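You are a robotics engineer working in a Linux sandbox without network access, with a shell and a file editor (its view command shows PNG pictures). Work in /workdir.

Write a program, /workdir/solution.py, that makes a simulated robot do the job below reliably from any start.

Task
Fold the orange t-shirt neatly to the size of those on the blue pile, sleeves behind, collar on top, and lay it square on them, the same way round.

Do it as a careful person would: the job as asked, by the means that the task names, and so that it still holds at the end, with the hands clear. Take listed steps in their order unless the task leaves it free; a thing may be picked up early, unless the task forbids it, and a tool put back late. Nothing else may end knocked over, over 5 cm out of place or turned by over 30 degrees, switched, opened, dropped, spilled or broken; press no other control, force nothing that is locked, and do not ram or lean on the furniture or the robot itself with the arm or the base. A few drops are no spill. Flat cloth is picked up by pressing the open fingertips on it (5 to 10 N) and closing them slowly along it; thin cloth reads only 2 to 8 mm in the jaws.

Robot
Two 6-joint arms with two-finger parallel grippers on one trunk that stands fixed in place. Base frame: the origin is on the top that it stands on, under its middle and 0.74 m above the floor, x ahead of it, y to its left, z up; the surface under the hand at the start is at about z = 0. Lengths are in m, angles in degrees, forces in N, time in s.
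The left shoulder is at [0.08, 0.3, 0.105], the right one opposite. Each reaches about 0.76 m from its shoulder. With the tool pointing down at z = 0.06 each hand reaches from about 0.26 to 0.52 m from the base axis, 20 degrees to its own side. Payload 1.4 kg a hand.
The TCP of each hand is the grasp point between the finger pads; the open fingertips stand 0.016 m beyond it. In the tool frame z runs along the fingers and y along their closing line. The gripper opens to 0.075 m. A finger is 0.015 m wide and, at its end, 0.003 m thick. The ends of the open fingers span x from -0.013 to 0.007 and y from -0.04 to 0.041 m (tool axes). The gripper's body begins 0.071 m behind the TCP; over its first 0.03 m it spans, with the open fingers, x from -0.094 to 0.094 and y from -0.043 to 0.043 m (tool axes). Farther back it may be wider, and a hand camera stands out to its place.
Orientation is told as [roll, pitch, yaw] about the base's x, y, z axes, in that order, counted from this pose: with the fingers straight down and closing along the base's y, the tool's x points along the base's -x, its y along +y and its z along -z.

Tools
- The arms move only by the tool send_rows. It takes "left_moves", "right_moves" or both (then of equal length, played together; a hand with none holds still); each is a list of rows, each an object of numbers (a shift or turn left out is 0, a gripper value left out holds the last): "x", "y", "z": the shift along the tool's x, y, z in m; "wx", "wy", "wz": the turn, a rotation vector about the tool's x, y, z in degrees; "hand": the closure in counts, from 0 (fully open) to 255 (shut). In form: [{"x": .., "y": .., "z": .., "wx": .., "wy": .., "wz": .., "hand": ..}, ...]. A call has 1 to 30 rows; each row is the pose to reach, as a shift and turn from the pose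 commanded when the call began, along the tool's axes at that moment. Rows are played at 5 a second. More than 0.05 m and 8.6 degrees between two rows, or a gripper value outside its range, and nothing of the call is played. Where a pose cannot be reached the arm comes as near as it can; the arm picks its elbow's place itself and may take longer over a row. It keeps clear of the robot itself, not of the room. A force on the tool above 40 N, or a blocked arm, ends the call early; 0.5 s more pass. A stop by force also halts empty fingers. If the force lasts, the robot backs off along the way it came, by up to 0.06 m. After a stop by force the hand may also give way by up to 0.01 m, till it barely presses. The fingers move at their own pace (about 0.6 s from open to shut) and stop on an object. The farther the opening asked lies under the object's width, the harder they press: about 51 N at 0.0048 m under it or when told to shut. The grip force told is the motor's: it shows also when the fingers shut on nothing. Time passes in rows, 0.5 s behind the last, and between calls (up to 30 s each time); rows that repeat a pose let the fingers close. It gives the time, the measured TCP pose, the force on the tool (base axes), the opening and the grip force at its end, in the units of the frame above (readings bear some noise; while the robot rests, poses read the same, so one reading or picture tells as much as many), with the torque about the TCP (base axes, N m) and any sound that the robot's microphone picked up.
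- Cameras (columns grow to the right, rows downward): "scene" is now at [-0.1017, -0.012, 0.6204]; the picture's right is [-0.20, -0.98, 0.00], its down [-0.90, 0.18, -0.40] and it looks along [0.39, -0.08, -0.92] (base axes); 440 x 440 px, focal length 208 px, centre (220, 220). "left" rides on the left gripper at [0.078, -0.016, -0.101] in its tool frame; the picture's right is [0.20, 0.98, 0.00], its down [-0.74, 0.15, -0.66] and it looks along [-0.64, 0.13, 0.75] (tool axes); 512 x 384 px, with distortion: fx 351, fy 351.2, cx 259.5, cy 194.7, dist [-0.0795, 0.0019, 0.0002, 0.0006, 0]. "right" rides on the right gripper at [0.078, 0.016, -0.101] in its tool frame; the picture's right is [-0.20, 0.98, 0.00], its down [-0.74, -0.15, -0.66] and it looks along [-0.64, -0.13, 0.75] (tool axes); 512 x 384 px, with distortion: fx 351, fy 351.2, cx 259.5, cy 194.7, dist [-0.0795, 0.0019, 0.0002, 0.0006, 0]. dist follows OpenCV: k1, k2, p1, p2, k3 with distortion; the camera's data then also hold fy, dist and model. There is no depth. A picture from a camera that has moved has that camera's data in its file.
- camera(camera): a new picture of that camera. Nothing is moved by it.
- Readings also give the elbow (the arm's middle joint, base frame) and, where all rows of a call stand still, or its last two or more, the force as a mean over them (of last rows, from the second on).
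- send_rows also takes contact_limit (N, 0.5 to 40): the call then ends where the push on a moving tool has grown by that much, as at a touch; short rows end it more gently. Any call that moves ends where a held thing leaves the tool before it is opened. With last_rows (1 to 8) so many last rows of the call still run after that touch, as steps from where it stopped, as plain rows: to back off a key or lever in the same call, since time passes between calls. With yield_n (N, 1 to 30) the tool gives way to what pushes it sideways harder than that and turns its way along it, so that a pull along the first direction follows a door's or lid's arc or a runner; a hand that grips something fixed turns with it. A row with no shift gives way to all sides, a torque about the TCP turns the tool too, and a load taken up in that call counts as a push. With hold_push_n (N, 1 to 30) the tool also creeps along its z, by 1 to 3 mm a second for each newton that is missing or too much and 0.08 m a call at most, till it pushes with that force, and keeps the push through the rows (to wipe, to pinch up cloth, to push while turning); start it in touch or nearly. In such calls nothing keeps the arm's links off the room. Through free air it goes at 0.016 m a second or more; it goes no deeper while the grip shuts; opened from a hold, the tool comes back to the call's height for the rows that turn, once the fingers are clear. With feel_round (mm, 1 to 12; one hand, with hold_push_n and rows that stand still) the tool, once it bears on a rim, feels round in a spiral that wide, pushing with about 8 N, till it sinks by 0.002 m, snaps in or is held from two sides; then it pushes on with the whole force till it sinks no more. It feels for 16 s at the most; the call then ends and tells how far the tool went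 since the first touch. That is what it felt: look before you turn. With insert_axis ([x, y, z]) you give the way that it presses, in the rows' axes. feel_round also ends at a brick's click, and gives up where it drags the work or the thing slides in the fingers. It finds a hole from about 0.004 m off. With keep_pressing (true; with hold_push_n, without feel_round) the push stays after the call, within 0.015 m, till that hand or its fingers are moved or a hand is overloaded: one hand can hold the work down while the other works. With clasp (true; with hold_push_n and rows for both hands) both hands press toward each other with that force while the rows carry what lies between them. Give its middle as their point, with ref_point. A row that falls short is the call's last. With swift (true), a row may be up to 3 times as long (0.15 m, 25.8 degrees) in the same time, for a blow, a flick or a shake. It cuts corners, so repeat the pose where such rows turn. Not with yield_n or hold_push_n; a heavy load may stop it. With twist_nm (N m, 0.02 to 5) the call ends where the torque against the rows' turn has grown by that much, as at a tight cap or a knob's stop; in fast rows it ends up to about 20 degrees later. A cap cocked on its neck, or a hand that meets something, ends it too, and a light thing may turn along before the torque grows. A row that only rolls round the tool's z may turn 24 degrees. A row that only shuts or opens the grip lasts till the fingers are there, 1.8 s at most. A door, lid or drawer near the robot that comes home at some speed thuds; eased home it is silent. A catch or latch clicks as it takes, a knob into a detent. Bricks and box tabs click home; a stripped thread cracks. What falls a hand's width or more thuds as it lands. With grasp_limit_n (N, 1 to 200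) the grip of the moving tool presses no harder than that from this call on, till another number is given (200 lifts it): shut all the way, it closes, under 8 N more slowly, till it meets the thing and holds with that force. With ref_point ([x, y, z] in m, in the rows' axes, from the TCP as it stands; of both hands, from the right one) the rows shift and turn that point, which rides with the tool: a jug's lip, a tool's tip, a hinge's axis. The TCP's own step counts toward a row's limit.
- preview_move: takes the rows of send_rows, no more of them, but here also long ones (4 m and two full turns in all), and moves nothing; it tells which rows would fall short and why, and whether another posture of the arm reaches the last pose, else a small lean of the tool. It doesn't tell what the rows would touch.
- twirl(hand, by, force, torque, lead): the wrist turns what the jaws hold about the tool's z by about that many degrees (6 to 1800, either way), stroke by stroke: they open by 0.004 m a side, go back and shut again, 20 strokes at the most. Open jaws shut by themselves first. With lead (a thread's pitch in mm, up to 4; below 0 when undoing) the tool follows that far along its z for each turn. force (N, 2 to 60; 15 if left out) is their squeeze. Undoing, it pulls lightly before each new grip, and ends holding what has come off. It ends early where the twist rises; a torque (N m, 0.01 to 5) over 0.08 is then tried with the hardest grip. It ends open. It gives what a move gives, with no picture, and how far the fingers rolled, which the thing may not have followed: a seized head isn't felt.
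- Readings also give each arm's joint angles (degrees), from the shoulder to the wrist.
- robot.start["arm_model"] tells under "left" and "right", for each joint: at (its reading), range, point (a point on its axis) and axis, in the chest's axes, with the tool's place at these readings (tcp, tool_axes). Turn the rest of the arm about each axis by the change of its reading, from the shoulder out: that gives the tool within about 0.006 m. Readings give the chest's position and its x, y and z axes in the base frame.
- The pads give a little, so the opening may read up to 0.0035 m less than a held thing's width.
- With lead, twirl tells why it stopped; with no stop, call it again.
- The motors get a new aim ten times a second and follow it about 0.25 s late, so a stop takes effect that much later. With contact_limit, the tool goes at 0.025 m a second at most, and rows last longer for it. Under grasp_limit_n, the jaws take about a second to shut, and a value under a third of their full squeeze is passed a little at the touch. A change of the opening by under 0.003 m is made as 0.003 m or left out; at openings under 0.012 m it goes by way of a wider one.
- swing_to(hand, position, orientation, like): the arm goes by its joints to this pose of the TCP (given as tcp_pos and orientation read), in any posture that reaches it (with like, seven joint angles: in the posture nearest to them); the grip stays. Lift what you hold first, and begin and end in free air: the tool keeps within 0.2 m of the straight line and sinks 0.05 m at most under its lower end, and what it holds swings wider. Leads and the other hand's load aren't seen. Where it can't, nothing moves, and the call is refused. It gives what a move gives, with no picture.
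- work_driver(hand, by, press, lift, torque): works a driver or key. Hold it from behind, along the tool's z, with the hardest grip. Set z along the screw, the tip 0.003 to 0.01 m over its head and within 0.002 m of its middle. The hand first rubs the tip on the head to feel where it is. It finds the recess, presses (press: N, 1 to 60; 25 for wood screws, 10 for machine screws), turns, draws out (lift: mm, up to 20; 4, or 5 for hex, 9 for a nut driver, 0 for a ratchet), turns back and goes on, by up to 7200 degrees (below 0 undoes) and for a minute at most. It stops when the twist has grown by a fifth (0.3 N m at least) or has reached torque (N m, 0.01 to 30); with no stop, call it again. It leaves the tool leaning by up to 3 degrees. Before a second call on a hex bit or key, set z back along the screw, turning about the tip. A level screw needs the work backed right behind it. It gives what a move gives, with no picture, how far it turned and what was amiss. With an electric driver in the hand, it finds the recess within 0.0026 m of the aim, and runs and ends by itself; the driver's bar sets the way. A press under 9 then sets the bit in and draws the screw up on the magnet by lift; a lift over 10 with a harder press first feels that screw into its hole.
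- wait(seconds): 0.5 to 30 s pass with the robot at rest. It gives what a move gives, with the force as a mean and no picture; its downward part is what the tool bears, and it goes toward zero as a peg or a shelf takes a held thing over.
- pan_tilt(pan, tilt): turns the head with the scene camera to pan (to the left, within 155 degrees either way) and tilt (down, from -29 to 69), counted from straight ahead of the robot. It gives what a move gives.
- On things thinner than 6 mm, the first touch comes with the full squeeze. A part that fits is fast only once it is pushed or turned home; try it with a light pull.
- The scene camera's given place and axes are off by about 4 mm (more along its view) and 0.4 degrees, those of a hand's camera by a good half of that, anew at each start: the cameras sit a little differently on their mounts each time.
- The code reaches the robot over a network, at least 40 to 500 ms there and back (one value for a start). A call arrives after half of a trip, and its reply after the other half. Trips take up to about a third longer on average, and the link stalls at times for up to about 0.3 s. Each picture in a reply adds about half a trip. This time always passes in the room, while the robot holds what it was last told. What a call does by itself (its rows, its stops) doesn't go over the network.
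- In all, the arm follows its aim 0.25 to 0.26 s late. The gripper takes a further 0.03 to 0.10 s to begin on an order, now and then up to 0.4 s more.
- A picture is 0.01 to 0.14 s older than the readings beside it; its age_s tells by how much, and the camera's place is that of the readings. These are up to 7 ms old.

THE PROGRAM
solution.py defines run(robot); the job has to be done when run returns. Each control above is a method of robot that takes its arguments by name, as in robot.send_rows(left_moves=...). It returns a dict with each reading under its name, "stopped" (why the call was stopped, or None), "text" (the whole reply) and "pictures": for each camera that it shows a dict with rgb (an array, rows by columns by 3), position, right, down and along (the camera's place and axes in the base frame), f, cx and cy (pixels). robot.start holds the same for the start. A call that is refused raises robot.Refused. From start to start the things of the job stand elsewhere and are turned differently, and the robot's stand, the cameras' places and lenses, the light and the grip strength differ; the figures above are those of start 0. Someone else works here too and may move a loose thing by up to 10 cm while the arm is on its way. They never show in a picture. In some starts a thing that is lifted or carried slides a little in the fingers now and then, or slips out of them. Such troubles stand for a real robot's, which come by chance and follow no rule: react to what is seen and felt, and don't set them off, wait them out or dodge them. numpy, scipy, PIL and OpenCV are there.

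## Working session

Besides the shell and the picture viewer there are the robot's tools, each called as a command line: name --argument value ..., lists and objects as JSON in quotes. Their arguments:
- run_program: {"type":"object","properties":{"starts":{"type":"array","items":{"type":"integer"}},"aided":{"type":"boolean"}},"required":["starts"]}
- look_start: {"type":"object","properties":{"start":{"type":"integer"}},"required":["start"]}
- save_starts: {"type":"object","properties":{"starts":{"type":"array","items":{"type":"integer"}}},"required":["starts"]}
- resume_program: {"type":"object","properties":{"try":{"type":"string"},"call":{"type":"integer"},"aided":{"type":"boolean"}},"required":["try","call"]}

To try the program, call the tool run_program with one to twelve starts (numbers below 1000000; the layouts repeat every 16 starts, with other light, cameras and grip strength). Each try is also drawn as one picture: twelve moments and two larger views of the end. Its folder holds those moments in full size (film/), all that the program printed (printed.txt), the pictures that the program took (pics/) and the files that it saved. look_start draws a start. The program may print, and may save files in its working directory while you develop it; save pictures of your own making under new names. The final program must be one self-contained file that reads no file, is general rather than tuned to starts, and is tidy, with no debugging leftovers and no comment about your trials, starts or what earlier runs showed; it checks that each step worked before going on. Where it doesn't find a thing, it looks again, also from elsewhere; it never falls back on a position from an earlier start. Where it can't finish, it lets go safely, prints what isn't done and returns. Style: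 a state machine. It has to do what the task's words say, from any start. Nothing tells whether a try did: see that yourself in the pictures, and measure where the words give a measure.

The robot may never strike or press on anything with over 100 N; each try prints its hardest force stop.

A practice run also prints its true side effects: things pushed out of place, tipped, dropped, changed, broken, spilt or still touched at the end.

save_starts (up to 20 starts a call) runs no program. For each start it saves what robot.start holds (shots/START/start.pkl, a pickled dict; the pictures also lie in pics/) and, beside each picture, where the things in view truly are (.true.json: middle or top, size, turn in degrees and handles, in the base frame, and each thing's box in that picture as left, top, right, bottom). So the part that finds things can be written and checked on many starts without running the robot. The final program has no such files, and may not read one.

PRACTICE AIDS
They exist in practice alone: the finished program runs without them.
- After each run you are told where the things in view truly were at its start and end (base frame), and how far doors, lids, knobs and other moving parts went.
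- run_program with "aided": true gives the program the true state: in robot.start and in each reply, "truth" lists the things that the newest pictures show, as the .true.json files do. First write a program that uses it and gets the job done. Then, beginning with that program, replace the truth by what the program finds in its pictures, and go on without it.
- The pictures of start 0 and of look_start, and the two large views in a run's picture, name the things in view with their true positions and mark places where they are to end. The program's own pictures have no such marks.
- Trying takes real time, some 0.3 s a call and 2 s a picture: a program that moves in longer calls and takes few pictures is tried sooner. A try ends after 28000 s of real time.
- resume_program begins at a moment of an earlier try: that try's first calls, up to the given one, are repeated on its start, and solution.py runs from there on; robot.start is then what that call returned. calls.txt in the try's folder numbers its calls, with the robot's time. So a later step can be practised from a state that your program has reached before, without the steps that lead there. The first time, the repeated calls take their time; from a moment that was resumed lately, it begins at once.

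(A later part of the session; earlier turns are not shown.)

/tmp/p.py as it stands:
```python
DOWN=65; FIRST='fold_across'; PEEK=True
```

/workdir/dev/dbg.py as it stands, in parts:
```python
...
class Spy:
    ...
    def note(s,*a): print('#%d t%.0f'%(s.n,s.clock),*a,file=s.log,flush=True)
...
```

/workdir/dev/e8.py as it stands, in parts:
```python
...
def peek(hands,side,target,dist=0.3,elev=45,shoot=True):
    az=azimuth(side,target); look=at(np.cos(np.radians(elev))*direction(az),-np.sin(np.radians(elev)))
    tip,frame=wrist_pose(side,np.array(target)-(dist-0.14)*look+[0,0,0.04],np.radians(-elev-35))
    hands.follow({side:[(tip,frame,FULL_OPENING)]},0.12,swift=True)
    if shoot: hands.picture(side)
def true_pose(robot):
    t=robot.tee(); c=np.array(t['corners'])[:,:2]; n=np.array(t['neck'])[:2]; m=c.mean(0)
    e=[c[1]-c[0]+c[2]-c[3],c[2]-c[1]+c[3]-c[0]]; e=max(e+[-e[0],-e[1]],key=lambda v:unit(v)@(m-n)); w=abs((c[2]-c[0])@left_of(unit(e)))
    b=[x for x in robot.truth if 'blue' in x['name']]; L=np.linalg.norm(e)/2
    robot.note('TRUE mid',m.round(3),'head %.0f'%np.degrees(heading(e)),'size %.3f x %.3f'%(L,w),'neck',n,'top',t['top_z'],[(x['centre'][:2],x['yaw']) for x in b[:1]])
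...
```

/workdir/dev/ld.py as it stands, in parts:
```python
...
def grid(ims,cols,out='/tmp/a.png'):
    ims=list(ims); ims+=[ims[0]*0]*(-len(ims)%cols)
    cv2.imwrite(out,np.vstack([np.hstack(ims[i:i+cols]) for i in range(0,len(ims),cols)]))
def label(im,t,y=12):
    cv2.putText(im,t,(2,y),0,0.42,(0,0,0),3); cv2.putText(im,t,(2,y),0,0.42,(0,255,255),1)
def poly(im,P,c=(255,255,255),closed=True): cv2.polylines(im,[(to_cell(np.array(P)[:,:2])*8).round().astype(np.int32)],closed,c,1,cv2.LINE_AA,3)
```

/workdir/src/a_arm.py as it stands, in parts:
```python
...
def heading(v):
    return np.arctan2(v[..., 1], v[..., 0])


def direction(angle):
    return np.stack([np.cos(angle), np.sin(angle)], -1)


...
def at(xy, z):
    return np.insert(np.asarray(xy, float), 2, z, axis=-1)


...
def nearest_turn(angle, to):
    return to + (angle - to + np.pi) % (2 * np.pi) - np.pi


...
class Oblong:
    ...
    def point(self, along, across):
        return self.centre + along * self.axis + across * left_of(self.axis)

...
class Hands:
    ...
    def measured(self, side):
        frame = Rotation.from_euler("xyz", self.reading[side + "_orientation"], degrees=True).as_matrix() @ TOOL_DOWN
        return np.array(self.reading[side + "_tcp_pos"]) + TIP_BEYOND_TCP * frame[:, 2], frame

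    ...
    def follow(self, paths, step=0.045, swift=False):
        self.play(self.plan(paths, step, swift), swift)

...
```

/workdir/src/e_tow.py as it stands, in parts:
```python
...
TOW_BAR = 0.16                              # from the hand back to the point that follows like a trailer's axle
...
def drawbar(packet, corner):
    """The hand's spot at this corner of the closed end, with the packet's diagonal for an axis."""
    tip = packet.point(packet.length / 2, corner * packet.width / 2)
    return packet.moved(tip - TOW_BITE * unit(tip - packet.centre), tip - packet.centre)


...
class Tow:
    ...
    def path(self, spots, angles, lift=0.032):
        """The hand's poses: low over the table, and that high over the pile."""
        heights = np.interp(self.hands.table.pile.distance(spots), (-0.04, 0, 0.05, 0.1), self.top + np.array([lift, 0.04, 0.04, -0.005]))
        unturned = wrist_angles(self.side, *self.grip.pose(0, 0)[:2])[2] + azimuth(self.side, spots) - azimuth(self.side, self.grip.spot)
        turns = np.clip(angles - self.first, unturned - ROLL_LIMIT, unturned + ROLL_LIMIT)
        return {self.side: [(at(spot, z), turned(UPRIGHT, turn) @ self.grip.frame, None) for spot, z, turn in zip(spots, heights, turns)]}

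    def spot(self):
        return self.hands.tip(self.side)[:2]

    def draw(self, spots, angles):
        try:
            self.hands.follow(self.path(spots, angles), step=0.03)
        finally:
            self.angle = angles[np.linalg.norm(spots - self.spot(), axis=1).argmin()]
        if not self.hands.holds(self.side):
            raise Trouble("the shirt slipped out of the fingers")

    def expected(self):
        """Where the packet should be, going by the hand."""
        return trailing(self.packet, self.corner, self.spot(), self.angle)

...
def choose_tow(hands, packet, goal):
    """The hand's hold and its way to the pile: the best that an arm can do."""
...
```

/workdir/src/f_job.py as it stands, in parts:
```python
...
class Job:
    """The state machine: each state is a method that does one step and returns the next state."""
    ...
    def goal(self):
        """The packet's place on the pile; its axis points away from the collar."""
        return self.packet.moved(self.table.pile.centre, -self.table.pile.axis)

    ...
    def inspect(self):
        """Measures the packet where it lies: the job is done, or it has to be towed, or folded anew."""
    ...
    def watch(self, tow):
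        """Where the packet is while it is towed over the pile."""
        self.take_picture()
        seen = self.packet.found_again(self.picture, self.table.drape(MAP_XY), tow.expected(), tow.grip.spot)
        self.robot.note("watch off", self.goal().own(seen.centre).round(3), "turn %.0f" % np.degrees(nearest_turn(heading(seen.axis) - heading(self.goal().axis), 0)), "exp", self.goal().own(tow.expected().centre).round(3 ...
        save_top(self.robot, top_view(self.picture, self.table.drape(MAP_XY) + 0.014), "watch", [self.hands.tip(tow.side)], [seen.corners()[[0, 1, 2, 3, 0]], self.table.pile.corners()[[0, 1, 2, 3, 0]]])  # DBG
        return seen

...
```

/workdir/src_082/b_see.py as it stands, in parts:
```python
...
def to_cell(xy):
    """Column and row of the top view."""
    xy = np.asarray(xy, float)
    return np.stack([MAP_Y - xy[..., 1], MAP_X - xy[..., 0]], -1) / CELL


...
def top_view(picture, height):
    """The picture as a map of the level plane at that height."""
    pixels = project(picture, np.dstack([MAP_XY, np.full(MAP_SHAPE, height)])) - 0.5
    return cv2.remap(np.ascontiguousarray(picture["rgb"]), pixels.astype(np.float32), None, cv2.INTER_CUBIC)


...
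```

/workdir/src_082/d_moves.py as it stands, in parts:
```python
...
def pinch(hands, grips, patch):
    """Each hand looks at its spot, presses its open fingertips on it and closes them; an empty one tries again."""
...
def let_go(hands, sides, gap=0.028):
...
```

```bash
cd /workdir; cat src/e_plan.py; cat dev/e8.py; cat dev/mk.sh; cat dev/ed.py; cat dev/dry.py
```

```text
# ---------------------------------------------------------------- where to take the shirt and where to lay it

BARRED = 20.0
SHOULDER_HOLD, HEM_HOLD, SLEEVE_HOLD = np.array([[0.12, 0.06], [0.14, 0.405], [0.223, 0.112]])
HANDLES = np.array([SHOULDER_HOLD, SHOULDER_HOLD * [-1, 1], HEM_HOLD * [-1, 1], HEM_HOLD, SLEEVE_HOLD, SLEEVE_HOLD * [-1, 1]])
SHOULDERS, HEMS, SLEEVES = (0, 1), (2, 3), (4, 5)
TOP_HOLDS, HEM_HOLDS, SIDE_HOLDS = [(0, 1), (1, 0), (4, 5), (5, 4)], [(2, 3), (3, 2)], [(0, 3), (3, 0), (1, 2), (2, 1)]
HOLDS = TOP_HOLDS + HEM_HOLDS + SIDE_HOLDS                              # the left hand's handle, then the right one's
FOLD_HOLD = np.array([[0.106, 0.05], HEM_HOLD])                         # the shoulder on the first fold's line, and the hem
SLEEVE_END, HEM_CORNER = np.array([0.245, 0.113]), np.array([0.16, 0.413])
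STRIP_WIDTH = 0.178
STRIP_BITE = np.array([0.045, 0.021])                                   # from the strip's end and side to a shoulder's grip
SHOULDER_SIGNS = (-1, 1), (1, -1)                                       # the strip's sides that the two hands may take
ADVANCES = np.arange(-0.02, 0.23, 0.03)                                 # how far the shoulders may be drawn forward
SHIRT_SPOTS = np.vstack([SHIRT_RIM[::4], SHIRT_MIDDLE + 0.55 * (SHIRT_RIM[::8] - SHIRT_MIDDLE)])
ROBOT_FEET = [Oblong((0.06, y), (0, 1), 0.21, 0.1) for y in (0.3, -0.3)] + [Oblong((0.01, 0), (0, 1), 0.1, 0.1)]


class Lay:
    """Where the hands end when they lay cloth down; it then lies beyond them, toward slant. May hold arrays."""

    def __init__(self, middle, slant):
        self.middle, self.slant = middle, slant

    def __getitem__(self, index):
        return Lay(self.middle[index], self.slant[index])

    def place(self, spots):
        """From (to the left along the hands' line, out from it) to the table."""
        out = direction(self.slant)[..., None, :]
        return self.middle[..., None, :] + spots[:, :1] * left_of(out) + spots[:, 1:] * out

    def ends(self, span):
        return dict(zip(SIDES, self.place(np.array([[span / 2, 0], [-span / 2, 0]]))))

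    def way(self, hold, uv):
        """Where a direction on the shirt will point when it is laid down from this hold."""
        return unit(np.subtract(*self.place(as_held(hold, np.array([uv, [0, 0]]))[0])))


def as_held(hold, uv):
    """Points of the shirt in a lay's terms when it is held at these two points; and whether it then lies face up."""
    middle, line = hold.mean(0), unit(hold[0] - hold[1])
    sense = np.sign(left_of(line) @ (SHIRT_MIDDLE - middle))
    return (uv - middle) @ np.c_[line, sense * left_of(line)], sense > 0


def hanging_depth(hold):
    return as_held(hold, SHIRT_OUTLINE)[0][:, 1].max()


def loose_depth(span):
    """How far down cloth may hang that is held at two unknown points this far apart."""
    return np.clip(0.59 - 0.55 * span, 0.32, 0.43)


def shoulders_of(strip, signs):
    return np.array([strip.point(strip.length / 2 - STRIP_BITE[0], sign * (strip.width / 2 - STRIP_BITE[1])) for sign in signs])


def shoulder_grips(strip, signs):
    return {side: Grip(spot, -direction(heading(strip.axis) + sign * np.radians(18)), opening=0.042, slack=18)
            for side, sign, spot in zip(SIDES, signs, shoulders_of(strip, signs))}


class Planner:
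    """Knows what each place on the table costs, and the cheapest way from any hold on the shirt to its first fold."""

    def __init__(self, hands):
        table = hands.table
        self.hands, self.table, self.pile = hands, table, table.pile
        self.inside = table.inside(MAP_XY)
        self.clear = np.minimum.reduce([thing.distance(MAP_XY) for thing in ROBOT_FEET + [table.pile]])
        self.reach, self.pinching, self.landing = {}, {}, {}
        for side in SIDES:
            self.reach[side], some_way = self._reach(side)
            awkward = BARRED * (self.clear < 0.03) + 10 * np.maximum(0, 0.06 - self.clear) + 40 * np.maximum(0, 0.1 - MAP_XY[..., 0])
            awkward += 25 * np.maximum(0, 0.25 - np.linalg.norm(MAP_XY - ARM_BASE[other(side)], axis=-1))
            self.pinching[side] = self.reach[side] + awkward + BARRED * (self.inside < 0) + 20 * np.maximum(0, 0.04 - self.inside)
            self.landing[side] = some_way + awkward + 40 * np.maximum(0, 0.02 - self.inside)
        self.lying = 25 * np.clip(1 - self.clear / 0.025, 0, 1) + 4 * np.clip(-self.inside / 0.05 + 0.2, 0, 3)
        x, y, slant = np.meshgrid(np.arange(0.12, 0.42, 0.015), np.arange(-0.3, 0.31, 0.015),
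                                  np.radians(np.arange(-70, 71, 7)))
        self.lays = Lay(np.c_[x.ravel(), y.ravel()], slant.ravel())
        self.collar_hand = "left" if table.pile.centre[1] > 0 else "right"
        self.first_side = SIGN[self.collar_hand]
        self.fold_hold = self.by_hand(FOLD_HOLD * [self.first_side, 1])
        self.fold_lay, self.usual_lay = self._fold_lay(), self.loose_lay(0.34)[0]
        self.to_go, self.best_lay = self._routes()

    def by_hand(self, shoulder_and_hem):
        """The two in the order left hand, right hand."""
        return shoulder_and_hem[::self.first_side]

    def _reach(self, side):
        """Costs by how far the tool has to lean to get down at each place: turned any way, and turned as suits it best."""
        stride = 10
        angles = np.radians(np.stack(np.meshgrid((0, -90, 90), np.arange(-130, -39, 9), (-25, 0, 25),
                                                 indexing="ij"), -1)[..., [1, 2, 0]].reshape(3, -1, 3))
        spots = at(MAP_XY[stride // 2::stride, stride // 2::stride], 0.0)
        near = np.linalg.norm(spots[..., :2] - ARM_BASE[side], axis=-1) < 0.7
        tips, angles = np.broadcast_arrays(spots[near][:, None, None], angles)
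        frames = wrist_frame(side, tips, angles)
        lean = np.where(self.table.usable(side, tips, frames), np.arccos(-frames[..., 2, 2].clip(-1, 1)), 9).min(-1)
        costs = np.full((2, *near.shape), BARRED)
        costs[:, near] = np.minimum(BARRED, [0.8 * (lean[:, 0] ** 2 + lean[:, 1:].min(-1) ** 2), 1.6 * lean.min(-1) ** 2])
        costs += 10 * np.maximum(0, np.linalg.norm(spots[..., :2] - ARM_BASE[side], axis=-1) - 0.5)
        return [cv2.resize(layer, MAP_SHAPE[::-1]) for layer in costs]

    def pair_cost(self, left, right):
        slant = heading(-left_of(left - right))
        return (sample(self.pinching["left"], left) + sample(self.pinching["right"], right)
                + 0.2 * slant ** 2 + BARRED * (np.abs(slant) > np.radians(100)))

    def lay_costs(self, span, depth, spots):
        """For each lay: the hands' reach at both ends of their way, and the room that the cloth finds."""
        costs = sample(self.lying, self.lays.place(spots)).mean(-1) + 0.15 * self.lays.slant ** 2
        for side, sign in SIGN.items():
            end, top = np.moveaxis(self.lays.place(np.array([[sign * span / 2, 0], [sign * span / 2, depth + SWING_OUT]])), 1, 0)
            stretch = np.hypot(np.linalg.norm(top - ARM_BASE[side], axis=-1) - SHOULDER[0], depth + HANG_CLEAR - SHOULDER[1])
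            costs += 0.7 * sample(self.landing[side], end) + 30 * np.maximum(0, stretch - 0.715)
            costs += 60 * np.maximum(0, sign * top[:, 1] + 0.07 - self.table.room[side])
            costs += 30 * np.maximum(0, 0.27 - np.linalg.norm(top - ARM_BASE[side], axis=-1))
        return costs

    def _hold_costs(self, hold):
        spots = as_held(hold, SHIRT_SPOTS)[0]
        spots[:, 1] = np.abs(spots[:, 1])
        return self.lay_costs(np.linalg.norm(hold[0] - hold[1]), hanging_depth(hold), spots)

    def _placed(self, hold, uv):
        return np.moveaxis(self.lays.place(as_held(hold, uv)[0]), 1, 0)

    def loose_lay(self, span):
        """The lay for cloth of unknown shape, with its far corners on the table and in reach, and the span for it."""
        options = []
        for used in np.linspace(span, min(span, 0.34), 5):
            spots = np.array([[along * min(used, 0.55 - 0.7 * out), out] for along in np.linspace(-0.54, 0.54, 7) for out in (0, 0.1, 0.2, 0.3)])
            far = self.lays.place(spots[3::4])
            costs = np.minimum(*(sample(self.reach[side], far) for side in SIDES)).clip(0, 2).mean(-1)
            costs += self.lay_costs(used, loose_depth(span), spots) + 12 * (span - used)
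            costs += 0.7 * np.minimum(3, self.pair_cost(*np.moveaxis(self.lays.place(np.array([[used / 2, 0], [-used / 2, 0]])), 1, 0)))
            options.append((costs.min(), self.lays[costs.argmin()], used))
        return min(options, key=lambda option: option[0])[1:]

    def _fold_lay(self):
        """The first fold's lay leaves the other side in reach, and the shoulders in reach of both hands."""
        hold, second = self.fold_hold, np.array([SLEEVE_END, HEM_CORNER]) * [-self.first_side, 1]
        costs = self._hold_costs(hold)
        for side, spot in zip(SIDES, self._placed(hold, self.by_hand(second))):
            costs += 1.5 * sample(self.reach[side], spot) + 60 * np.maximum(0, 0.025 - sample(self.inside, spot))
        rim = self._placed(hold, SHIRT_OUTLINE[SHIRT_OUTLINE[:, 0] * self.first_side < 0.14])
        costs += 70 * np.maximum(0, 0.045 - self.pile.distance(rim).min(0))
        middle, neck = self._placed(hold, np.array([[0, SHIRT_LENGTH / 2], [0, 0]]))
        strips = Oblong(middle, neck - middle, SHIRT_LENGTH, STRIP_WIDTH + 0.008)
        costs += np.min([self.crossing_costs(shoulders_of(strips, signs), strips.axis) for signs in SHOULDER_SIGNS], (0, 1))
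        return self.lays[min(costs.argsort()[:600:3], key=lambda k: costs[k] + np.mean([
            self._crowding(strips.moved(middle[k] + shift, strips.axis[k])) for shift in (0.015 * strips.axis[k], [-0.015, 0])]))]

    def _crowding(self, strip):
        """The cost of the two hands' frames at the strip's shoulders."""
        signs = min(SHOULDER_SIGNS, key=lambda signs: self.pair_cost(*shoulders_of(strip, signs)))
        try:
            return choose_frames(self.hands, shoulder_grips(strip, signs), dict(zip(SIDES, shoulders_of(strip, signs))))
        except Trouble:
            return 6.0

    def crossing_costs(self, shoulders, axis):
        """For each advance: the cost of the cross fold with the left and the right hand at these shoulders."""
        costs = []
        for advance in ADVANCES:
            goals = shoulders + (advance - CROSS_TRAVEL) * axis
            corners = np.concatenate([goals - 0.04 * axis, goals + 0.18 * axis])
            costs.append(self.pair_cost(*shoulders) + 2 * advance
                         + sum(sample(self.landing[side], goal) for side, goal in zip(SIDES, goals))
                         + 40 * np.maximum(0, 0.08 - self.pile.distance(corners).min(0))
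                         + 40 * np.maximum(0, 0.05 - np.minimum(sample(self.clear, corners), sample(self.inside, corners)).min(0)))
        return np.array(costs)

    def _routes(self):
        """For each hold: the cost of getting from it to the first fold, and the lay that leads there."""
        own, onward, folding = [], [], []
        for hold in HOLDS:
            points = HANDLES[list(hold)]
            own.append(1 + self._hold_costs(points))
            handles = self._placed(points, HANDLES)
            onward.append([self.pair_cost(handles[left], handles[right]) + BARRED * (hold in TOP_HOLDS and (left, right) not in HEM_HOLDS)
                           for left, right in HOLDS])
            ready = as_held(points, points)[1] and hold not in TOP_HOLDS and (self.first_side < 0) not in hold
            folding.append(2 * self.pair_cost(*self._placed(points, self.fold_hold)) + (0 if ready else np.inf))
        to_go = np.full(len(HOLDS), np.inf)
        for _ in range(4):
            totals = np.array(own) + np.minimum(folding, (np.array(onward) + to_go[:, None]).min(1))
            to_go = totals.min(1)
        return dict(zip(HOLDS, to_go)), {hold: self.lays[k] for hold, k in zip(HOLDS, totals.argmin(1))}


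def choose_crossing(hands, planner, strip):
    """The best cross fold that the arms can do: grips, advance, goals, and the hands' frames at the goals."""
    options = [(cost, signs, advance * strip.axis) for signs in SHOULDER_SIGNS
               for cost, advance in zip(planner.crossing_costs(shoulders_of(strip, signs), strip.axis), ADVANCES)]
    for cost, signs, advance in sorted(options, key=lambda option: option[0]):
        grips = shoulder_grips(strip, signs)
        goals = {side: grip.spot + advance - CROSS_TRAVEL * strip.axis for side, grip in grips.items()}
        try:
            choose_frames(hands, grips, goals)
            paths = cross_paths(grips, advance, goals, dict.fromkeys(SIDES))
            rows = hands.plan({side: [grips[side].pose(0, z) for z in (0.12, 0.01)] + paths[side] for side in SIDES})
        except Trouble:
            continue
        frames = {side: rows[side][-1][1] for side in SIDES}
        if hands.can_follow(trial_paths(goals, frames, -strip.axis)):
            hands.robot.note("crossing cost %.1f advance %.2f room %.3f" % (cost, advance @ strip.axis, room_between(*(arm_balls(s, *g.pose(0, 0.01)[:2]) for s, g in grips.items()))), signs, "tilts", [int(np.degrees(np.arccos(-f[2, 2]))) for f in [g.frame for g in grips.values()] + list(frames.values())])  # DBG
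            return grips, advance, goals, frames
    raise Trouble("the hands cannot fold the strip where it lies")
TIME_CAP=1e9
def peek(hands,side,target,dist=0.3,elev=45,shoot=True):
    az=azimuth(side,target); look=at(np.cos(np.radians(elev))*direction(az),-np.sin(np.radians(elev)))
    tip,frame=wrist_pose(side,np.array(target)-(dist-0.14)*look+[0,0,0.04],np.radians(-elev-35))
    hands.follow({side:[(tip,frame,FULL_OPENING)]},0.12,swift=True)
    if shoot: hands.picture(side)
def true_pose(robot):
    t=robot.tee(); c=np.array(t['corners'])[:,:2]; n=np.array(t['neck'])[:2]; m=c.mean(0)
    e=[c[1]-c[0]+c[2]-c[3],c[2]-c[1]+c[3]-c[0]]; e=max(e+[-e[0],-e[1]],key=lambda v:unit(v)@(m-n)); w=abs((c[2]-c[0])@left_of(unit(e)))
    b=[x for x in robot.truth if 'blue' in x['name']]; L=np.linalg.norm(e)/2
    robot.note('TRUE mid',m.round(3),'head %.0f'%np.degrees(heading(e)),'size %.3f x %.3f'%(L,w),'neck',n,'top',t['top_z'],[(x['centre'][:2],x['yaw']) for x in b[:1]])
def run(robot):
    robot=Spy(robot); job=Job(robot); job.down=direction(np.radians(DOWN))
    try:
        state=getattr(job,FIRST)
        while state not in (job.assess,job.finish):
            robot.note('STATE',state.__name__); last=state; state=state()
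            if last==job.inspect: true_pose(robot)
            if last==job.inspect and job.tows: break
        if PEEK: peek(job.hands,'left',at(job.packet.centre,0.05),0.3,30)
    except Exception as e:
        robot.note('EXC',traceback.format_exc()); print('EXC',e)
#!/bin/bash
cd /workdir; cat src/*.py dev/dbg.py "$@" > solution.py; python3 -c "import ast;ast.parse(open('solution.py').read())"; date
import glob
def _p(f): return '/workdir/'+f if '.' in f else glob.glob('/workdir/src/'+f+'*.py')[0]
def sub(f,a,b):
    f=_p(f); s=open(f).read(); assert s.count(a)==1,(f,s.count(a),a); open(f,'w').write(s.replace(a,b))
def cut(f,a,b,new):
    """replace from the start of a up to (not including) b"""
    f=_p(f); s=open(f).read(); i=s.index(a); j=s.index(b,i) if b else len(s); open(f,'w').write(s[:i]+new+s[j:])
# dry run with an ideal shirt: checks that every planned move is within reach.  args layout:hold
import sys,os
sys.path.insert(0,'/workdir/dev')
from fake import Fake
exec(open('/workdir/dev/ld.py').read()); exec(open('/workdir/dev/dbg.py').read())
TIME_CAP=150; MOST_TROUBLES=2
sighted=lambda h,s,spot,*a:spot
real_lay=Held.lay_down; real_fold=fold_over; real_top=top_view; real_track=track_pile; real_go=let_go; real_draw=Tow.draw; real_init=Job.__init__
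W={}
def draw(P,up):
    v=np.full(MAP_SHAPE+(3,),170,np.uint8); v[filled(W['job'].table.pile.corners())]=(40,80,160); v[filled(P)]=(200,90,40)
    if up is not None: v[filled(up)]=(230,230,230)
    return v
def init(self,r): real_init(self,r); W['job']=self
Job.__init__=init
top_view=lambda p,h: W['view'] if 'view' in W else real_top(p,h)
track_pile=lambda p,pile,top: pile
PRINT=np.array([[-.02,.12],[.02,.12],[.02,.15],[-.02,.15]])
def lay(self,l,d):
    real_lay(self,l,d); J=W['job']; st=sys._getframe(1).f_code.co_name
    O=SHIRT_OUTLINE
    if st in('spread','put_down'): hold=HANDLES[list(HOLDS[W['h']])]
    elif st=='turn_over': hold=HANDLES[list(J.take.hold)]
    else: hold=J.planner.fold_hold; O=O.copy(); O[:,0]=J.planner.first_side*np.minimum(O[:,0]*J.planner.first_side,0.095)
    P,up=as_held(hold,O); W['view']=draw(l.place(P),l.place(as_held(hold,PRINT)[0]) if up else None); W['l']=l
def taut(self,station,step):
    if len(self.sides)==2:
        self.span=W.get('span',0.42) if step>0.03 else self.span+0.01; self.go([station])
Held.pull_taut=taut; Held.lay_down=lay
def fold(h,i,r):
    real_fold(h,i,r); J=W['job']
    if len(r)==2: O=SHIRT_OUTLINE.copy(); O[:,0]=O[:,0].clip(-.0925,.0925); W['view']=draw(W['l'].place(as_held(J.planner.fold_hold,O)[0]),None)
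fold_over=fold
def show(p): W['p']=p; W['view']=draw(p.corners(),Oblong(p.point(0.03,0),p.axis,0.04,0.04).corners())
def go(h,sides,gap=0.028):
    if gap>0.03 and len(sides)==2: a=-W['job'].down; show(Oblong((h.tip('left')+h.tip('right'))[:2]/2+0.0675*a,a,0.225,0.19))
    real_go(h,sides,gap)
let_go=go
def tdraw(self,t,a):
    W.setdefault('trail',[]).append((t,a)); W.setdefault('p0',W['p']); real_draw(self,t,a); show(self.expected())
Tow.draw=tdraw
real_cc=choose_crossing
def choose_crossing(h,p,s): W['strip']=s; return real_cc(h,p,s)
def one(a):
    st,h=(a.split(':')+['0'])[:2]; W.clear(); W["span"]=[0.25,0.34,0.45,0.5][(int(st)+int(h))%4]; W['h']=int(h)
    d=f'/tmp/fk_start{st}_{h}'; os.makedirs(d,exist_ok=True); os.chdir(d); os.system('rm -f *.jpg *.pkl')
    f=Fake(int(st)); t0=time.process_time(); out=sys.stdout; sys.stdout=open(os.devnull,'w'); run(f); sys.stdout=out
    L=open('log.txt').read().split('\n')
    print(a,'clock',round(f.r['clock']),'cpu %.0f'%(time.process_time()-t0),' '.join(g.split('_')[1] for g in sorted(glob.glob('t*.jpg')) if 'watch' not in g).replace('.jpg',''),'|',L[-2].split()[-1],'|',' '.join(' '.join(l.split()[2:]) for l in L if ' crossing' in l or ' tow ' in l),*{'\n     '+' '.join(l.split()[2:]) for l in L if 'TROUBLE' in l or 'Error' in l},flush=True)
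    im=np.full(MAP_SHAPE+(3,),60,np.uint8); T=W['job'].table
    poly(im,[[0,T.edge['left']],[T.far,T.edge['left']],[T.far,-T.edge['right']],[0,-T.edge['right']]],(120,120,120))
    for o in ROBOT_FEET: poly(im,o.corners(),(200,200,200))
    poly(im,T.pile.corners(),(255,100,0))
    if 'strip' in W: poly(im,W['strip'].corners(),(0,255,255))
    if 'p0' in W:
        poly(im,W['p0'].corners(),(0,140,255))
        for t,an in W['trail']:
            H=t; t=H-TOW_BAR*direction(an); poly(im,t,(0,255,0),False); poly(im,H,(0,0,255),False)
            for k in range(0,len(t),3): poly(im,[t[k],H[k]],(150,150,150),False)
    im=cv2.resize(im[60:410,60:540],None,fx=0.9,fy=0.9,interpolation=cv2.INTER_AREA); label(im,a); return im
if __name__=='__main__':
    import multiprocessing as mp
    with mp.Pool(min(os.cpu_count(),8)) as p: grid(p.map(one,sys.argv[1:],1),4)
```

```bash
cd /workdir; cat runs/085_start33/calls.txt | cut -c1-150 | tail -45; cat runs/085_start33/log.txt | cut -c1-220 | tail -50; cat dev/dbg.py; cat dev/ld.py; ls runs/085_start33 runs/084_start33
```

```text
102 176.9 s send_rows
103 180.3 s send_rows
104 182.3 s send_rows
105 184.3 s send_rows
106 184.4 s camera
107 185.4 s send_rows
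108 186.2 s swing_to
109 187.1 s swing_to
110 188.2 s pan_tilt
111 188.3 s camera
112 212.0 s send_rows
113 213.1 s send_rows
114 213.2 s camera
115 213.5 s camera
116 214.4 s send_rows
117 215.8 s send_rows
118 216.9 s send_rows
119 217.0 s camera
120 217.2 s camera
121 219.0 s send_rows
122 221.5 s send_rows
123 226.9 s send_rows
124 228.8 s send_rows
125 231.0 s send_rows
126 231.1 s camera
127 231.7 s camera
128 236.3 s send_rows
129 237.2 s send_rows
130 237.3 s camera
131 239.1 s send_rows
132 242.2 s send_rows
133 248.3 s send_rows
134 248.4 s camera
135 253.0 s send_rows
136 253.2 s camera
137 256.7 s send_rows
138 256.9 s camera
139 260.2 s send_rows
140 260.3 s camera
141 262.6 s send_rows
142 264.3 s send_rows
143 266.0 s send_rows
144 266.1 s camera
145 268.3 s send_rows
146 268.4 s camera
  12 send_rows t216.9 w40 L [0.1087, 0.0612, 0.0486] F[-0.6, -1.8, 3.4] w0.0416 g0 R [0.27, -0.0135, 0.0467] F[-1.2, -0.8, 1.3] w0.0418 g0 n=2
  13 camera t216.9 w41 left oc [[0.32, 0.398, 0.018], [0.399, 0.355, 0.011], [0.193, 0.119, 0.019], [0.231, 0.066, 0.01]] neck [0.182, -0.002, 0.002] open 0.57 top 0.038
#13 t217 shift left [0.006 0.024] fit 0.94 lag [-0.0007  0.0011 -0.0023] tilt 11
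  14 camera t216.9 w42 right oc [[0.32, 0.398, 0.018], [0.399, 0.355, 0.011], [0.193, 0.119, 0.019], [0.231, 0.066, 0.01]] neck [0.182, -0.002, 0.002] open 0.57 top 0.038
#14 t217 shift right [-0.004 -0.008] fit 0.98 lag [-0.0003  0.0013 -0.0009] tilt 19
  15 send_rows t219.0 w49 L [0.1143, 0.085, 0.0179] F[-1.0, -5.8, 8.2] w0.0416 g0 R [0.2653, -0.0185, 0.0226] F[1.6, 1.3, 5.4] w0.0418 g0 n=5
#15 t219 touch {'left': ([-0.0007, 0.0019, -0.0076], 8.2), 'right': ([0.0002, -0.0011, -0.0128], 5.4)}
  16 send_rows t221.5 w63 L [0.1245, 0.1034, 0.0358] F[0.3, -3.3, -3.5] w0.0032 g50 R [0.2622, -0.0012, 0.0359] F[-0.9, -1.4, -0.9] w0.0036 g50 n=9
#16 t222 held {'left': 0.0032, 'right': 0.0036}
  17 send_rows t226.9 w92 L [0.1832, 0.2197, 0.0481] F[0.6, -3.2, 2.6] w0.0032 g50 R [0.3285, 0.1247, 0.0484] F[-11.1, -9.1, -1.4] w0.0036 g50 n=23
  18 send_rows t228.8 w103 L [0.1793, 0.2194, 0.1195] F[-0.6, 0.2, -1.5] w0.0600 g0 R [0.3362, 0.1093, 0.1077] F[11.1, 8.2, 1.4] w0.0598 g0 n=5
#18 t229 STATE smooth
  19 send_rows t231.0 w110 L [0.3873, 0.3095, 0.3445] F[2.7, -2.5, 5.6] w0.0750 g0 R [0.3898, -0.3085, 0.346] F[-0.5, 4.3, 3.3] w0.0748 g0 n=5
  20 camera t231.0 w110 scene oc [[0.225, 0.216, 0.008], [0.303, 0.18, 0.009], [0.219, 0.145, 0.005], [0.278, 0.149, 0.018]] neck [0.297, 0.23, 0.002] open 0.3 top 0.034
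#20 t231 CROSSED 0.213 x 0.204 fill 0.98 over 0.012
#20 t231 STATE inspect
  21 camera t231.0 w112 scene oc [[0.225, 0.216, 0.008], [0.303, 0.18, 0.009], [0.219, 0.145, 0.005], [0.278, 0.149, 0.018]] neck [0.297, 0.23, 0.002] open 0.3 top 0.034
#21 t231 PACKET 0.213 x 0.204 fill 0.98 over 0.012 print True miss 0.506 off [-0.215  0.285] turn -102
#21 t231 TRUE mid [0.236 0.13 ] head -114 size 0.202 x 0.184 neck [0.297 0.23 ] top 0.034 [([0.404, -0.183], 81.0)]
#21 t231 STATE tow
#21 t231 tow right -1 cost 2.4 headings [-155.  -69.  -53.] 22
  22 send_rows t236.3 w117 R [0.1327, 0.068, 0.0819] F[2.2, -0.5, 3.1] w0.0552 g0 n=7
  23 send_rows t237.2 w119 R [0.1332, 0.0662, 0.0424] F[-0.4, 1.6, 2.3] w0.0552 g0 n=1
  24 camera t237.2 w120 right oc [[0.225, 0.216, 0.008], [0.303, 0.18, 0.009], [0.219, 0.145, 0.005], [0.278, 0.149, 0.018]] neck [0.297, 0.23, 0.002] open 0.3 top 0.034
#24 t237 shift right [ 0.004 -0.002] fit 0.94 lag [-0.0006 -0.0015  0.0011] tilt 34
  25 send_rows t239.1 w128 R [0.1376, 0.0684, 0.0167] F[-1.3, -0.2, 4.3] w0.0552 g0 n=5
#25 t239 touch {'right': ([-0.0012, -0.007, -0.0094], 4.3)}
  26 send_rows t242.2 w151 R [0.1533, 0.0796, 0.0345] F[-0.6, -0.6, -2.8] w0.0068 g36 n=12
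#26 t242 held {'right': 0.0068}
  27 send_rows t248.3 w189 R [0.3208, -0.0996, 0.0944] F[5.3, 4.5, 0.4] w0.0064 g34 n=26
  28 camera t248.3 w191 scene oc [[0.229, 0.013, 0.007], [0.295, 0.074, 0.009], [0.289, -0.011, 0.025], [0.309, 0.039, 0.014]] neck [0.242, 0.085, 0.002] open 0.26 top 0.107
#28 t248 watch off [-0.115  0.163] turn -37 exp [-0.139  0.16 ] -20 pile [ 0.406 -0.183]
  29 send_rows t253.0 w212 R [0.3672, -0.1813, 0.0893] F[-3.4, 0.9, -1.2] w0.0062 g33 n=14
  30 camera t253.0 w213 scene oc [[0.276, -0.061, 0.008], [0.339, -0.001, 0.009], [0.333, -0.08, 0.047], [0.353, -0.035, 0.021]] neck [0.288, 0.006, 0.002] open 0.26 top 0.102
#30 t253 watch off [-0.06   0.097] turn -36 exp [-0.07   0.086] -24 pile [ 0.403 -0.183]
  31 send_rows t256.7 w230 R [0.4032, -0.2507, 0.0931] F[-6.2, -1.1, -2.9] w0.0062 g32 n=9
  32 camera t256.7 w231 scene oc [[0.302, -0.123, 0.049], [0.362, -0.069, 0.023], [0.368, -0.153, 0.051], [0.379, -0.098, 0.057]] neck [0.31, -0.073, 0.02] open 0.26 top 0.106
#32 t257 watch off [-0.019  0.033] turn -27 exp [-0.022  0.028] -25 pile [ 0.399 -0.187]
  33 send_rows t260.2 w247 R [0.4503, -0.2605, 0.0928] F[4.3, 1.0, 1.5] w0.0062 g33 n=8
  34 camera t260.2 w248 scene oc [[0.329, -0.156, 0.049], [0.376, -0.083, 0.044], [0.399, -0.176, 0.049], [0.4, -0.118, 0.055]] neck [0.321, -0.097, 0.042] open 0.27 top 0.103
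#34 t260 watch off [0.005 0.024] turn -16 exp [0.008 0.012] -13 pile [ 0.399 -0.187]
  35 send_rows t262.6 w262 R [0.4451, -0.279, 0.073] F[4.4, 3.5, 2.4] w0.0062 g33 n=3
  36 send_rows t264.3 w270 R [0.443, -0.2768, 0.1448] F[9.4, 1.8, 3.4] w0.0600 g0 n=5
#36 t264 STATE inspect
  37 send_rows t266.0 w272 R [0.3844, -0.3095, 0.3513] F[-2.1, 2.0, -4.0] w0.0748 g0 n=5
  38 camera t266.0 w272 scene oc [[0.332, -0.158, 0.049], [0.383, -0.087, 0.047], [0.401, -0.182, 0.048], [0.405, -0.126, 0.055]] neck [0.327, -0.098, 0.043] open 0.29 top 0.072
#38 t266 PACKET 0.235 x 0.188 fill 0.97 over 0.006 print True miss 0.074 off [0.018 0.02 ] turn -23
#38 t266 TRUE mid [ 0.42  -0.175] head -33 size 0.195 x 0.186 neck [ 0.327 -0.098] top 0.072 [([0.405, -0.188], 81.0)]
  39 send_rows t268.3 w274 L [0.3333, -0.0535, 0.1821] F[7.2, -10.1, 6.0] w0.0750 g0 n=4
  40 camera t268.3 w274 left oc [[0.332, -0.158, 0.049], [0.383, -0.087, 0.047], [0.401, -0.182, 0.048], [0.405, -0.126, 0.055]] neck [0.327, -0.098, 0.043] open 0.29 top 0.072
import os,time,pickle,warnings,traceback,json
warnings.simplefilter('ignore')
START=int(''.join(ch for ch in os.getcwd().split('start')[-1].split('_')[0] if ch.isdigit()) or 0) if 'start' in os.getcwd() else -1
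class Spy:
    def __init__(s,r): s.r=r; s.start=r.start; s.n=0; s.log=open('log.txt','w'); s.truth=r.start.get('truth'); s.t0=time.time(); s.clock=0
    def note(s,*a): print('#%d t%.0f'%(s.n,s.clock),*a,file=s.log,flush=True)
    def __getattr__(s,name):
        def f(**k):
            s.n+=1
            try: r=getattr(s.r,name)(**k)
            except Exception as e:
                print(s.n,name,'REFUSED',e,file=s.log,flush=True); raise
            s.clock=r.get('clock',s.clock)
            if r.get('truth') is not None: s.truth=r['truth']
            msg=''
            if 'left_tcp_pos' in r:
                for h in ('left','right'):
                    if h+'_moves' in k or k.get('hand')==h: msg+=' %s %s F%s w%.4f g%.0f'%(h[0].upper(),r[h+'_tcp_pos'],r[h+'_ft_force'],r[h+'_gripper_width'],r[h+'_grip_force'])
                if name=='send_rows': msg+=' n=%d'%len(k.get('left_moves') or k.get('right_moves'))
            if r.get('stopped'): msg+=' STOP '+str(r['stopped'])
            if name=='send_rows':
                extra=[l for l in r['text'].split('\n') if not l.startswith(('left_','right_','chest','clock','head pan','left joints allow','right joints allow'))]
                if extra: msg+=' | '+' | '.join(extra)
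            if name=='camera':
                pickle.dump({'pic':r['pictures'][k['camera']],'truth':r.get('truth')},open('cam%03d.pkl'%s.n,'wb'))
                msg+=' '+k['camera']
                for t in r.get('truth') or []:
                    if 'orange' in t['name']: msg+=' oc %s neck %s open %s top %s'%(t.get('own_corners'),t.get('neck'),t.get('lies_open'),t.get('top_z'))
            print('  %d %s t%.1f w%.0f%s'%(s.n,name,s.clock,time.time()-s.t0,msg),file=s.log,flush=True)
            return r
        return f
    def tee(s):
        t=[x for x in s.truth or [] if 'orange' in x['name']]
        return t[0] if t else None
def save_top(spy,view,tag,pts=(),lines=(),truth=True):
    im=np.ascontiguousarray(view[...,::-1]).copy()
    t=spy.tee() if truth else None
    if t and 'own_corners' in t:
        for p,c,l in zip(t['own_corners']+[t['neck']],[(0,255,0)]*2+[(255,255,0)]*2+[(255,0,255)],'01234'):
            cv2.circle(im,tuple(int(v) for v in to_cell(np.array(p[:2]))),3,c,-1)
    for p in pts: cv2.drawMarker(im,tuple(int(v) for v in to_cell(np.array(p[:2]))),(0,0,255),cv2.MARKER_CROSS,9,1)
    for l in lines: cv2.polylines(im,[to_cell(np.array(l)[:,:2]).round().astype(np.int32)],False,(255,255,255),1)
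    cv2.imwrite('t%03d_%s.jpg'%(spy.n,tag),im[50:410,50:550],[cv2.IMWRITE_JPEG_QUALITY,92])
import pickle,glob,json,sys,time
for f in sorted(glob.glob('/workdir/src/*.py')): exec(compile(open(f).read(),f,'exec'))
def shot(k):
    s=pickle.load(open(f'/workdir/shots/{k}/start.pkl','rb'))
    t=json.load(open(glob.glob(f'/workdir/shots/{k}/**/*scene*.true.json',recursive=True)[0]))
    return s,(t if isinstance(t,list) else t.get('things',t))
def grid(ims,cols,out='/tmp/a.png'):
    ims=list(ims); ims+=[ims[0]*0]*(-len(ims)%cols)
    cv2.imwrite(out,np.vstack([np.hstack(ims[i:i+cols]) for i in range(0,len(ims),cols)]))
def label(im,t,y=12):
    cv2.putText(im,t,(2,y),0,0.42,(0,0,0),3); cv2.putText(im,t,(2,y),0,0.42,(0,255,255),1)
def poly(im,P,c=(255,255,255),closed=True): cv2.polylines(im,[(to_cell(np.array(P)[:,:2])*8).round().astype(np.int32)],closed,c,1,cv2.LINE_AA,3)
runs/084_start33:
calls.txt
cam005.pkl
cam008.pkl
cam012.pkl
cam014.pkl
cam017.pkl
cam021.pkl
cam025.pkl
cam027.pkl
film
film.png
log.txt
pics
printed.txt
solution.py
t005_packet.jpg
t012_watch.jpg
t014_watch.jpg
t017_watch.jpg
t021_watch.jpg
t025_packet.jpg

runs/085_start33:
calls.txt
cam005.pkl
cam008.pkl
cam009.pkl
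cam013.pkl
cam014.pkl
cam020.pkl
cam021.pkl
cam024.pkl
cam028.pkl
cam030.pkl
cam032.pkl
cam034.pkl
cam038.pkl
cam040.pkl
film
film.png
log.txt
pics
printed.txt
solution.py
t005_strip.jpg
t020_crossed.jpg
t021_packet.jpg
t028_watch.jpg
t030_watch.jpg
t032_watch.jpg
t034_watch.jpg
t038_packet.jpg
```

```bash
cd /workdir; cat > /tmp/v.py <<'E'
exec(open('/workdir/dev/ld.py').read())
ims=[]
for n in (21,28,30,32,34,38):
    d=pickle.load(open(f'runs/085_start33/cam{n:03d}.pkl','rb')); p=d['pic']
    v=np.ascontiguousarray(top_view(p,0.05 if n>28 else 0.015)[...,::-1])
    t=[x for x in d['truth'] if 'orange' in x['name']][0]
    poly(v,t['corners'],(0,255,0))
    for q in t['own_corners']+[t['neck']]: cv2.circle(v,tuple(int(a) for a in to_cell(np.array(q[:2]))),2,(255,0,255),-1)
    v=cv2.resize(v[100:390,170:490],None,fx=1.5,fy=1.5,interpolation=cv2.INTER_CUBIC); label(v,str(n)); ims.append(v)
    if n==38: print(t)
grid(ims,3)
E
python3 /tmp/v.py
```

```text
{'name': 'orange t-shirt', 'centre': [0.425, -0.171, 0.052], 'corners': [[0.558, -0.153, 0.056], [0.388, -0.044, 0.037], [0.289, -0.2, 0.048], [0.446, -0.304, 0.059]], 'top_z': 0.072, 'own_corners': [[0.332, -0.158, 0.049], [0.383, -0.087, 0.047], [0.401, -0.182, 0.048], [0.405, -0.126, 0.055]], 'lies_open': 0.29, 'neck': [0.327, -0.098, 0.043]}
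```

View /tmp/a.png

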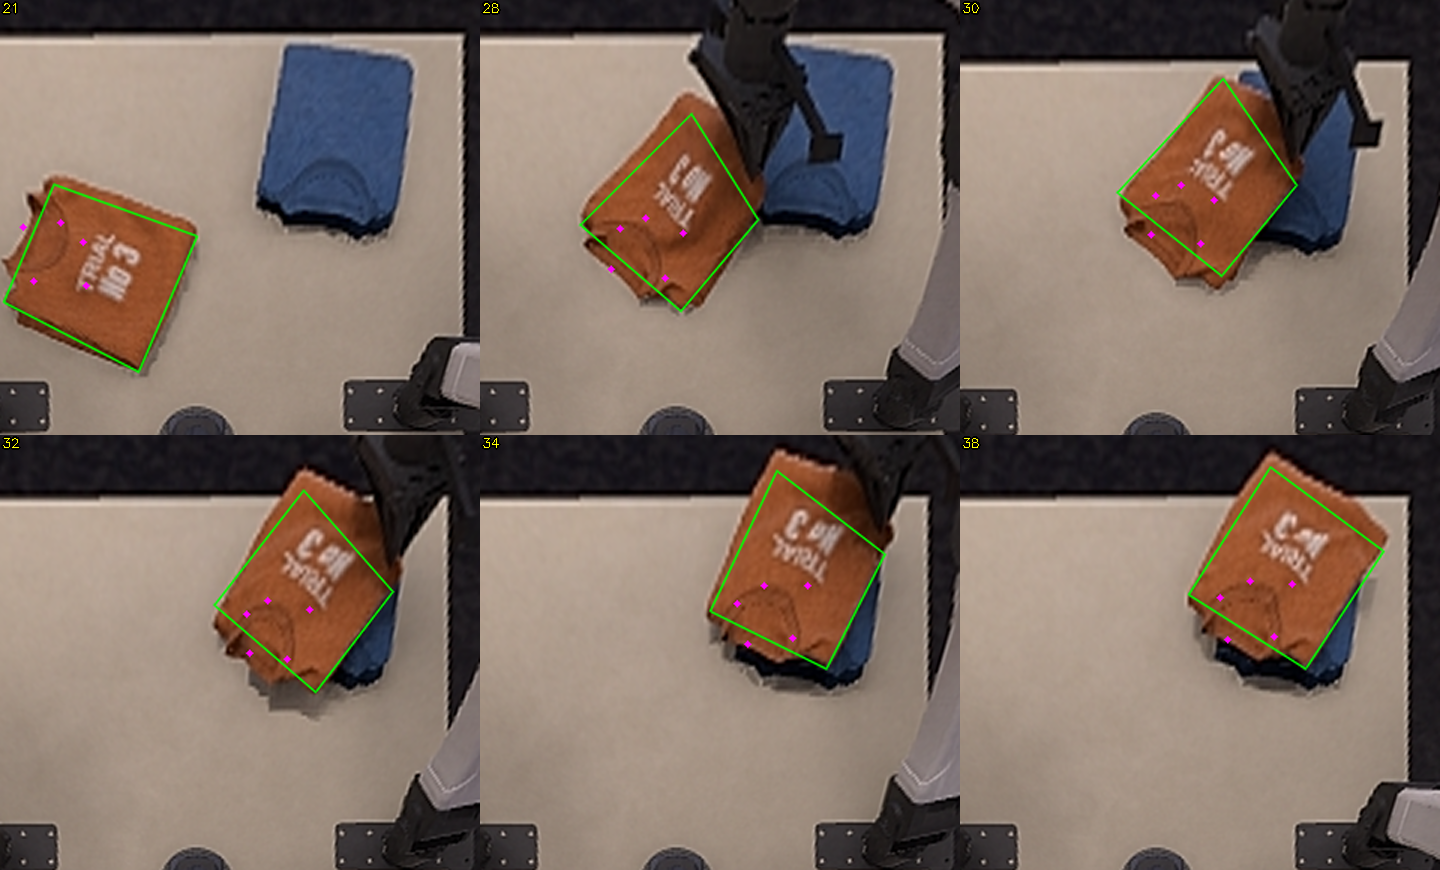

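```bash
cd /workdir; cat > dev/e9.py <<'E'
def run(robot):
    robot=Spy(robot); job=Job(robot); job.down=direction(np.radians(DOWN)); hands=job.hands
    try:
        job.inspect(); true_pose(robot)
        tow,spots,angles=choose_tow(hands,job.packet,job.goal())
        pinch(hands,{tow.side:tow.grip},job.packet.patch)
        def w():
            seen=job.watch(tow); true_pose(robot); bar=drawbar(seen,tow.corner); tow.angle=nearest_turn(heading(bar.axis),tow.angle)
            robot.note('hand',tow.spot().round(3),hands.measured(tow.side)[0].round(3),'bar',bar.centre.round(3),'%.0f'%np.degrees(tow.angle)); return seen,bar
        for part in np.array_split(np.arange(len(spots)),4):
            tow.draw(spots[part],angles[part]); seen,bar=w()
        def move(bar,adv,to,lift):
            t=np.linspace(0,1,5)[1:]; an=tow.angle+np.minimum(1,2*t if adv else t)*(to-tow.angle)
            axle=bar.point(-TOW_BAR,0)+t[:,None]*adv*direction(to); sp=axle+TOW_BAR*direction(an)+tow.spot()-bar.centre
            hands.follow(tow.path(sp,an,lift),step=0.02); tow.angle=to
        for k in range(4):
            end=drawbar(job.goal(),tow.corner); rest=end.point(-TOW_BAR,0)-bar.point(-TOW_BAR,0); h=heading(end.axis)
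            to=h+np.clip(nearest_turn(heading(rest)-h,0),-0.75,0.75); d=rest@direction(to)
            robot.note('rest',rest.round(3),'to %.0f'%np.degrees(to))
            move(bar,d/(4-k),nearest_turn(to,tow.angle) if k<3 else tow.angle,0.03); seen,bar=w()
        for k in range(3):
            h=nearest_turn(heading(drawbar(job.goal(),tow.corner).axis),tow.angle)
            move(bar,0,tow.angle+(h-tow.angle)/(3-k),0.02); seen,bar=w()
        hands.follow({tow.side:[(at(tow.spot(),tow.top+0.014),hands.aim[tow.side][1],None)]}); let_go(hands,[tow.side],gap=0.035)
        job.down=-tow.expected().axis; job.inspect(); true_pose(robot)
        peek(job.hands,'left',at(job.packet.centre,0.05),0.3,30)
    except Exception as e:
        robot.note('EXC',traceback.format_exc()); print('EXC',e)
E
echo "DOWN=65; TOW_BAR=0.18" > /tmp/p.py; dev/mk.sh dev/e8.py dev/e9.py /tmp/p.py
```

```text
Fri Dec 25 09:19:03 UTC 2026
```

resume_program --try "085_start33" --call 127 --aided true

```text
start 33: the program ran to its end; ended at 323 s after 38 calls; force stops 0; side effects: none; picture: runs/086_start33/film.png
truly, at the start (base frame, m): orange t-shirt middle [0.357, 0.169, 0.028], its own corners (two of the hem, then the upper outer ends) [[0.418, 0.147, 0.002], [0.396, 0.236, 0.002], [0.367, 0.265, 0.001], [0.395, 0.084, 0.001]], the middle of its top edge [0.258, 0.197, 0.002], 20% lying open; folded blue t-shirt middle [0.404, -0.183, 0.031], turned 81.0 degrees; folded blue t-shirt middle [0.394, -0.181, 0.01], turned 78.0 degrees
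truly, at the end (base frame, m): orange t-shirt middle [0.477, -0.241, 0.048], its own corners (two of the hem, then the upper outer ends) [[0.386, -0.264, 0.05], [0.409, -0.18, 0.051], [0.456, -0.262, 0.059], [0.443, -0.207, 0.057]], the middle of its top edge [0.367, -0.204, 0.043], 25% lying open; folded blue t-shirt middle [0.408, -0.22, 0.031], turned 75.0 degrees; folded blue t-shirt middle [0.397, -0.198, 0.01], turned 76.0 degrees
```

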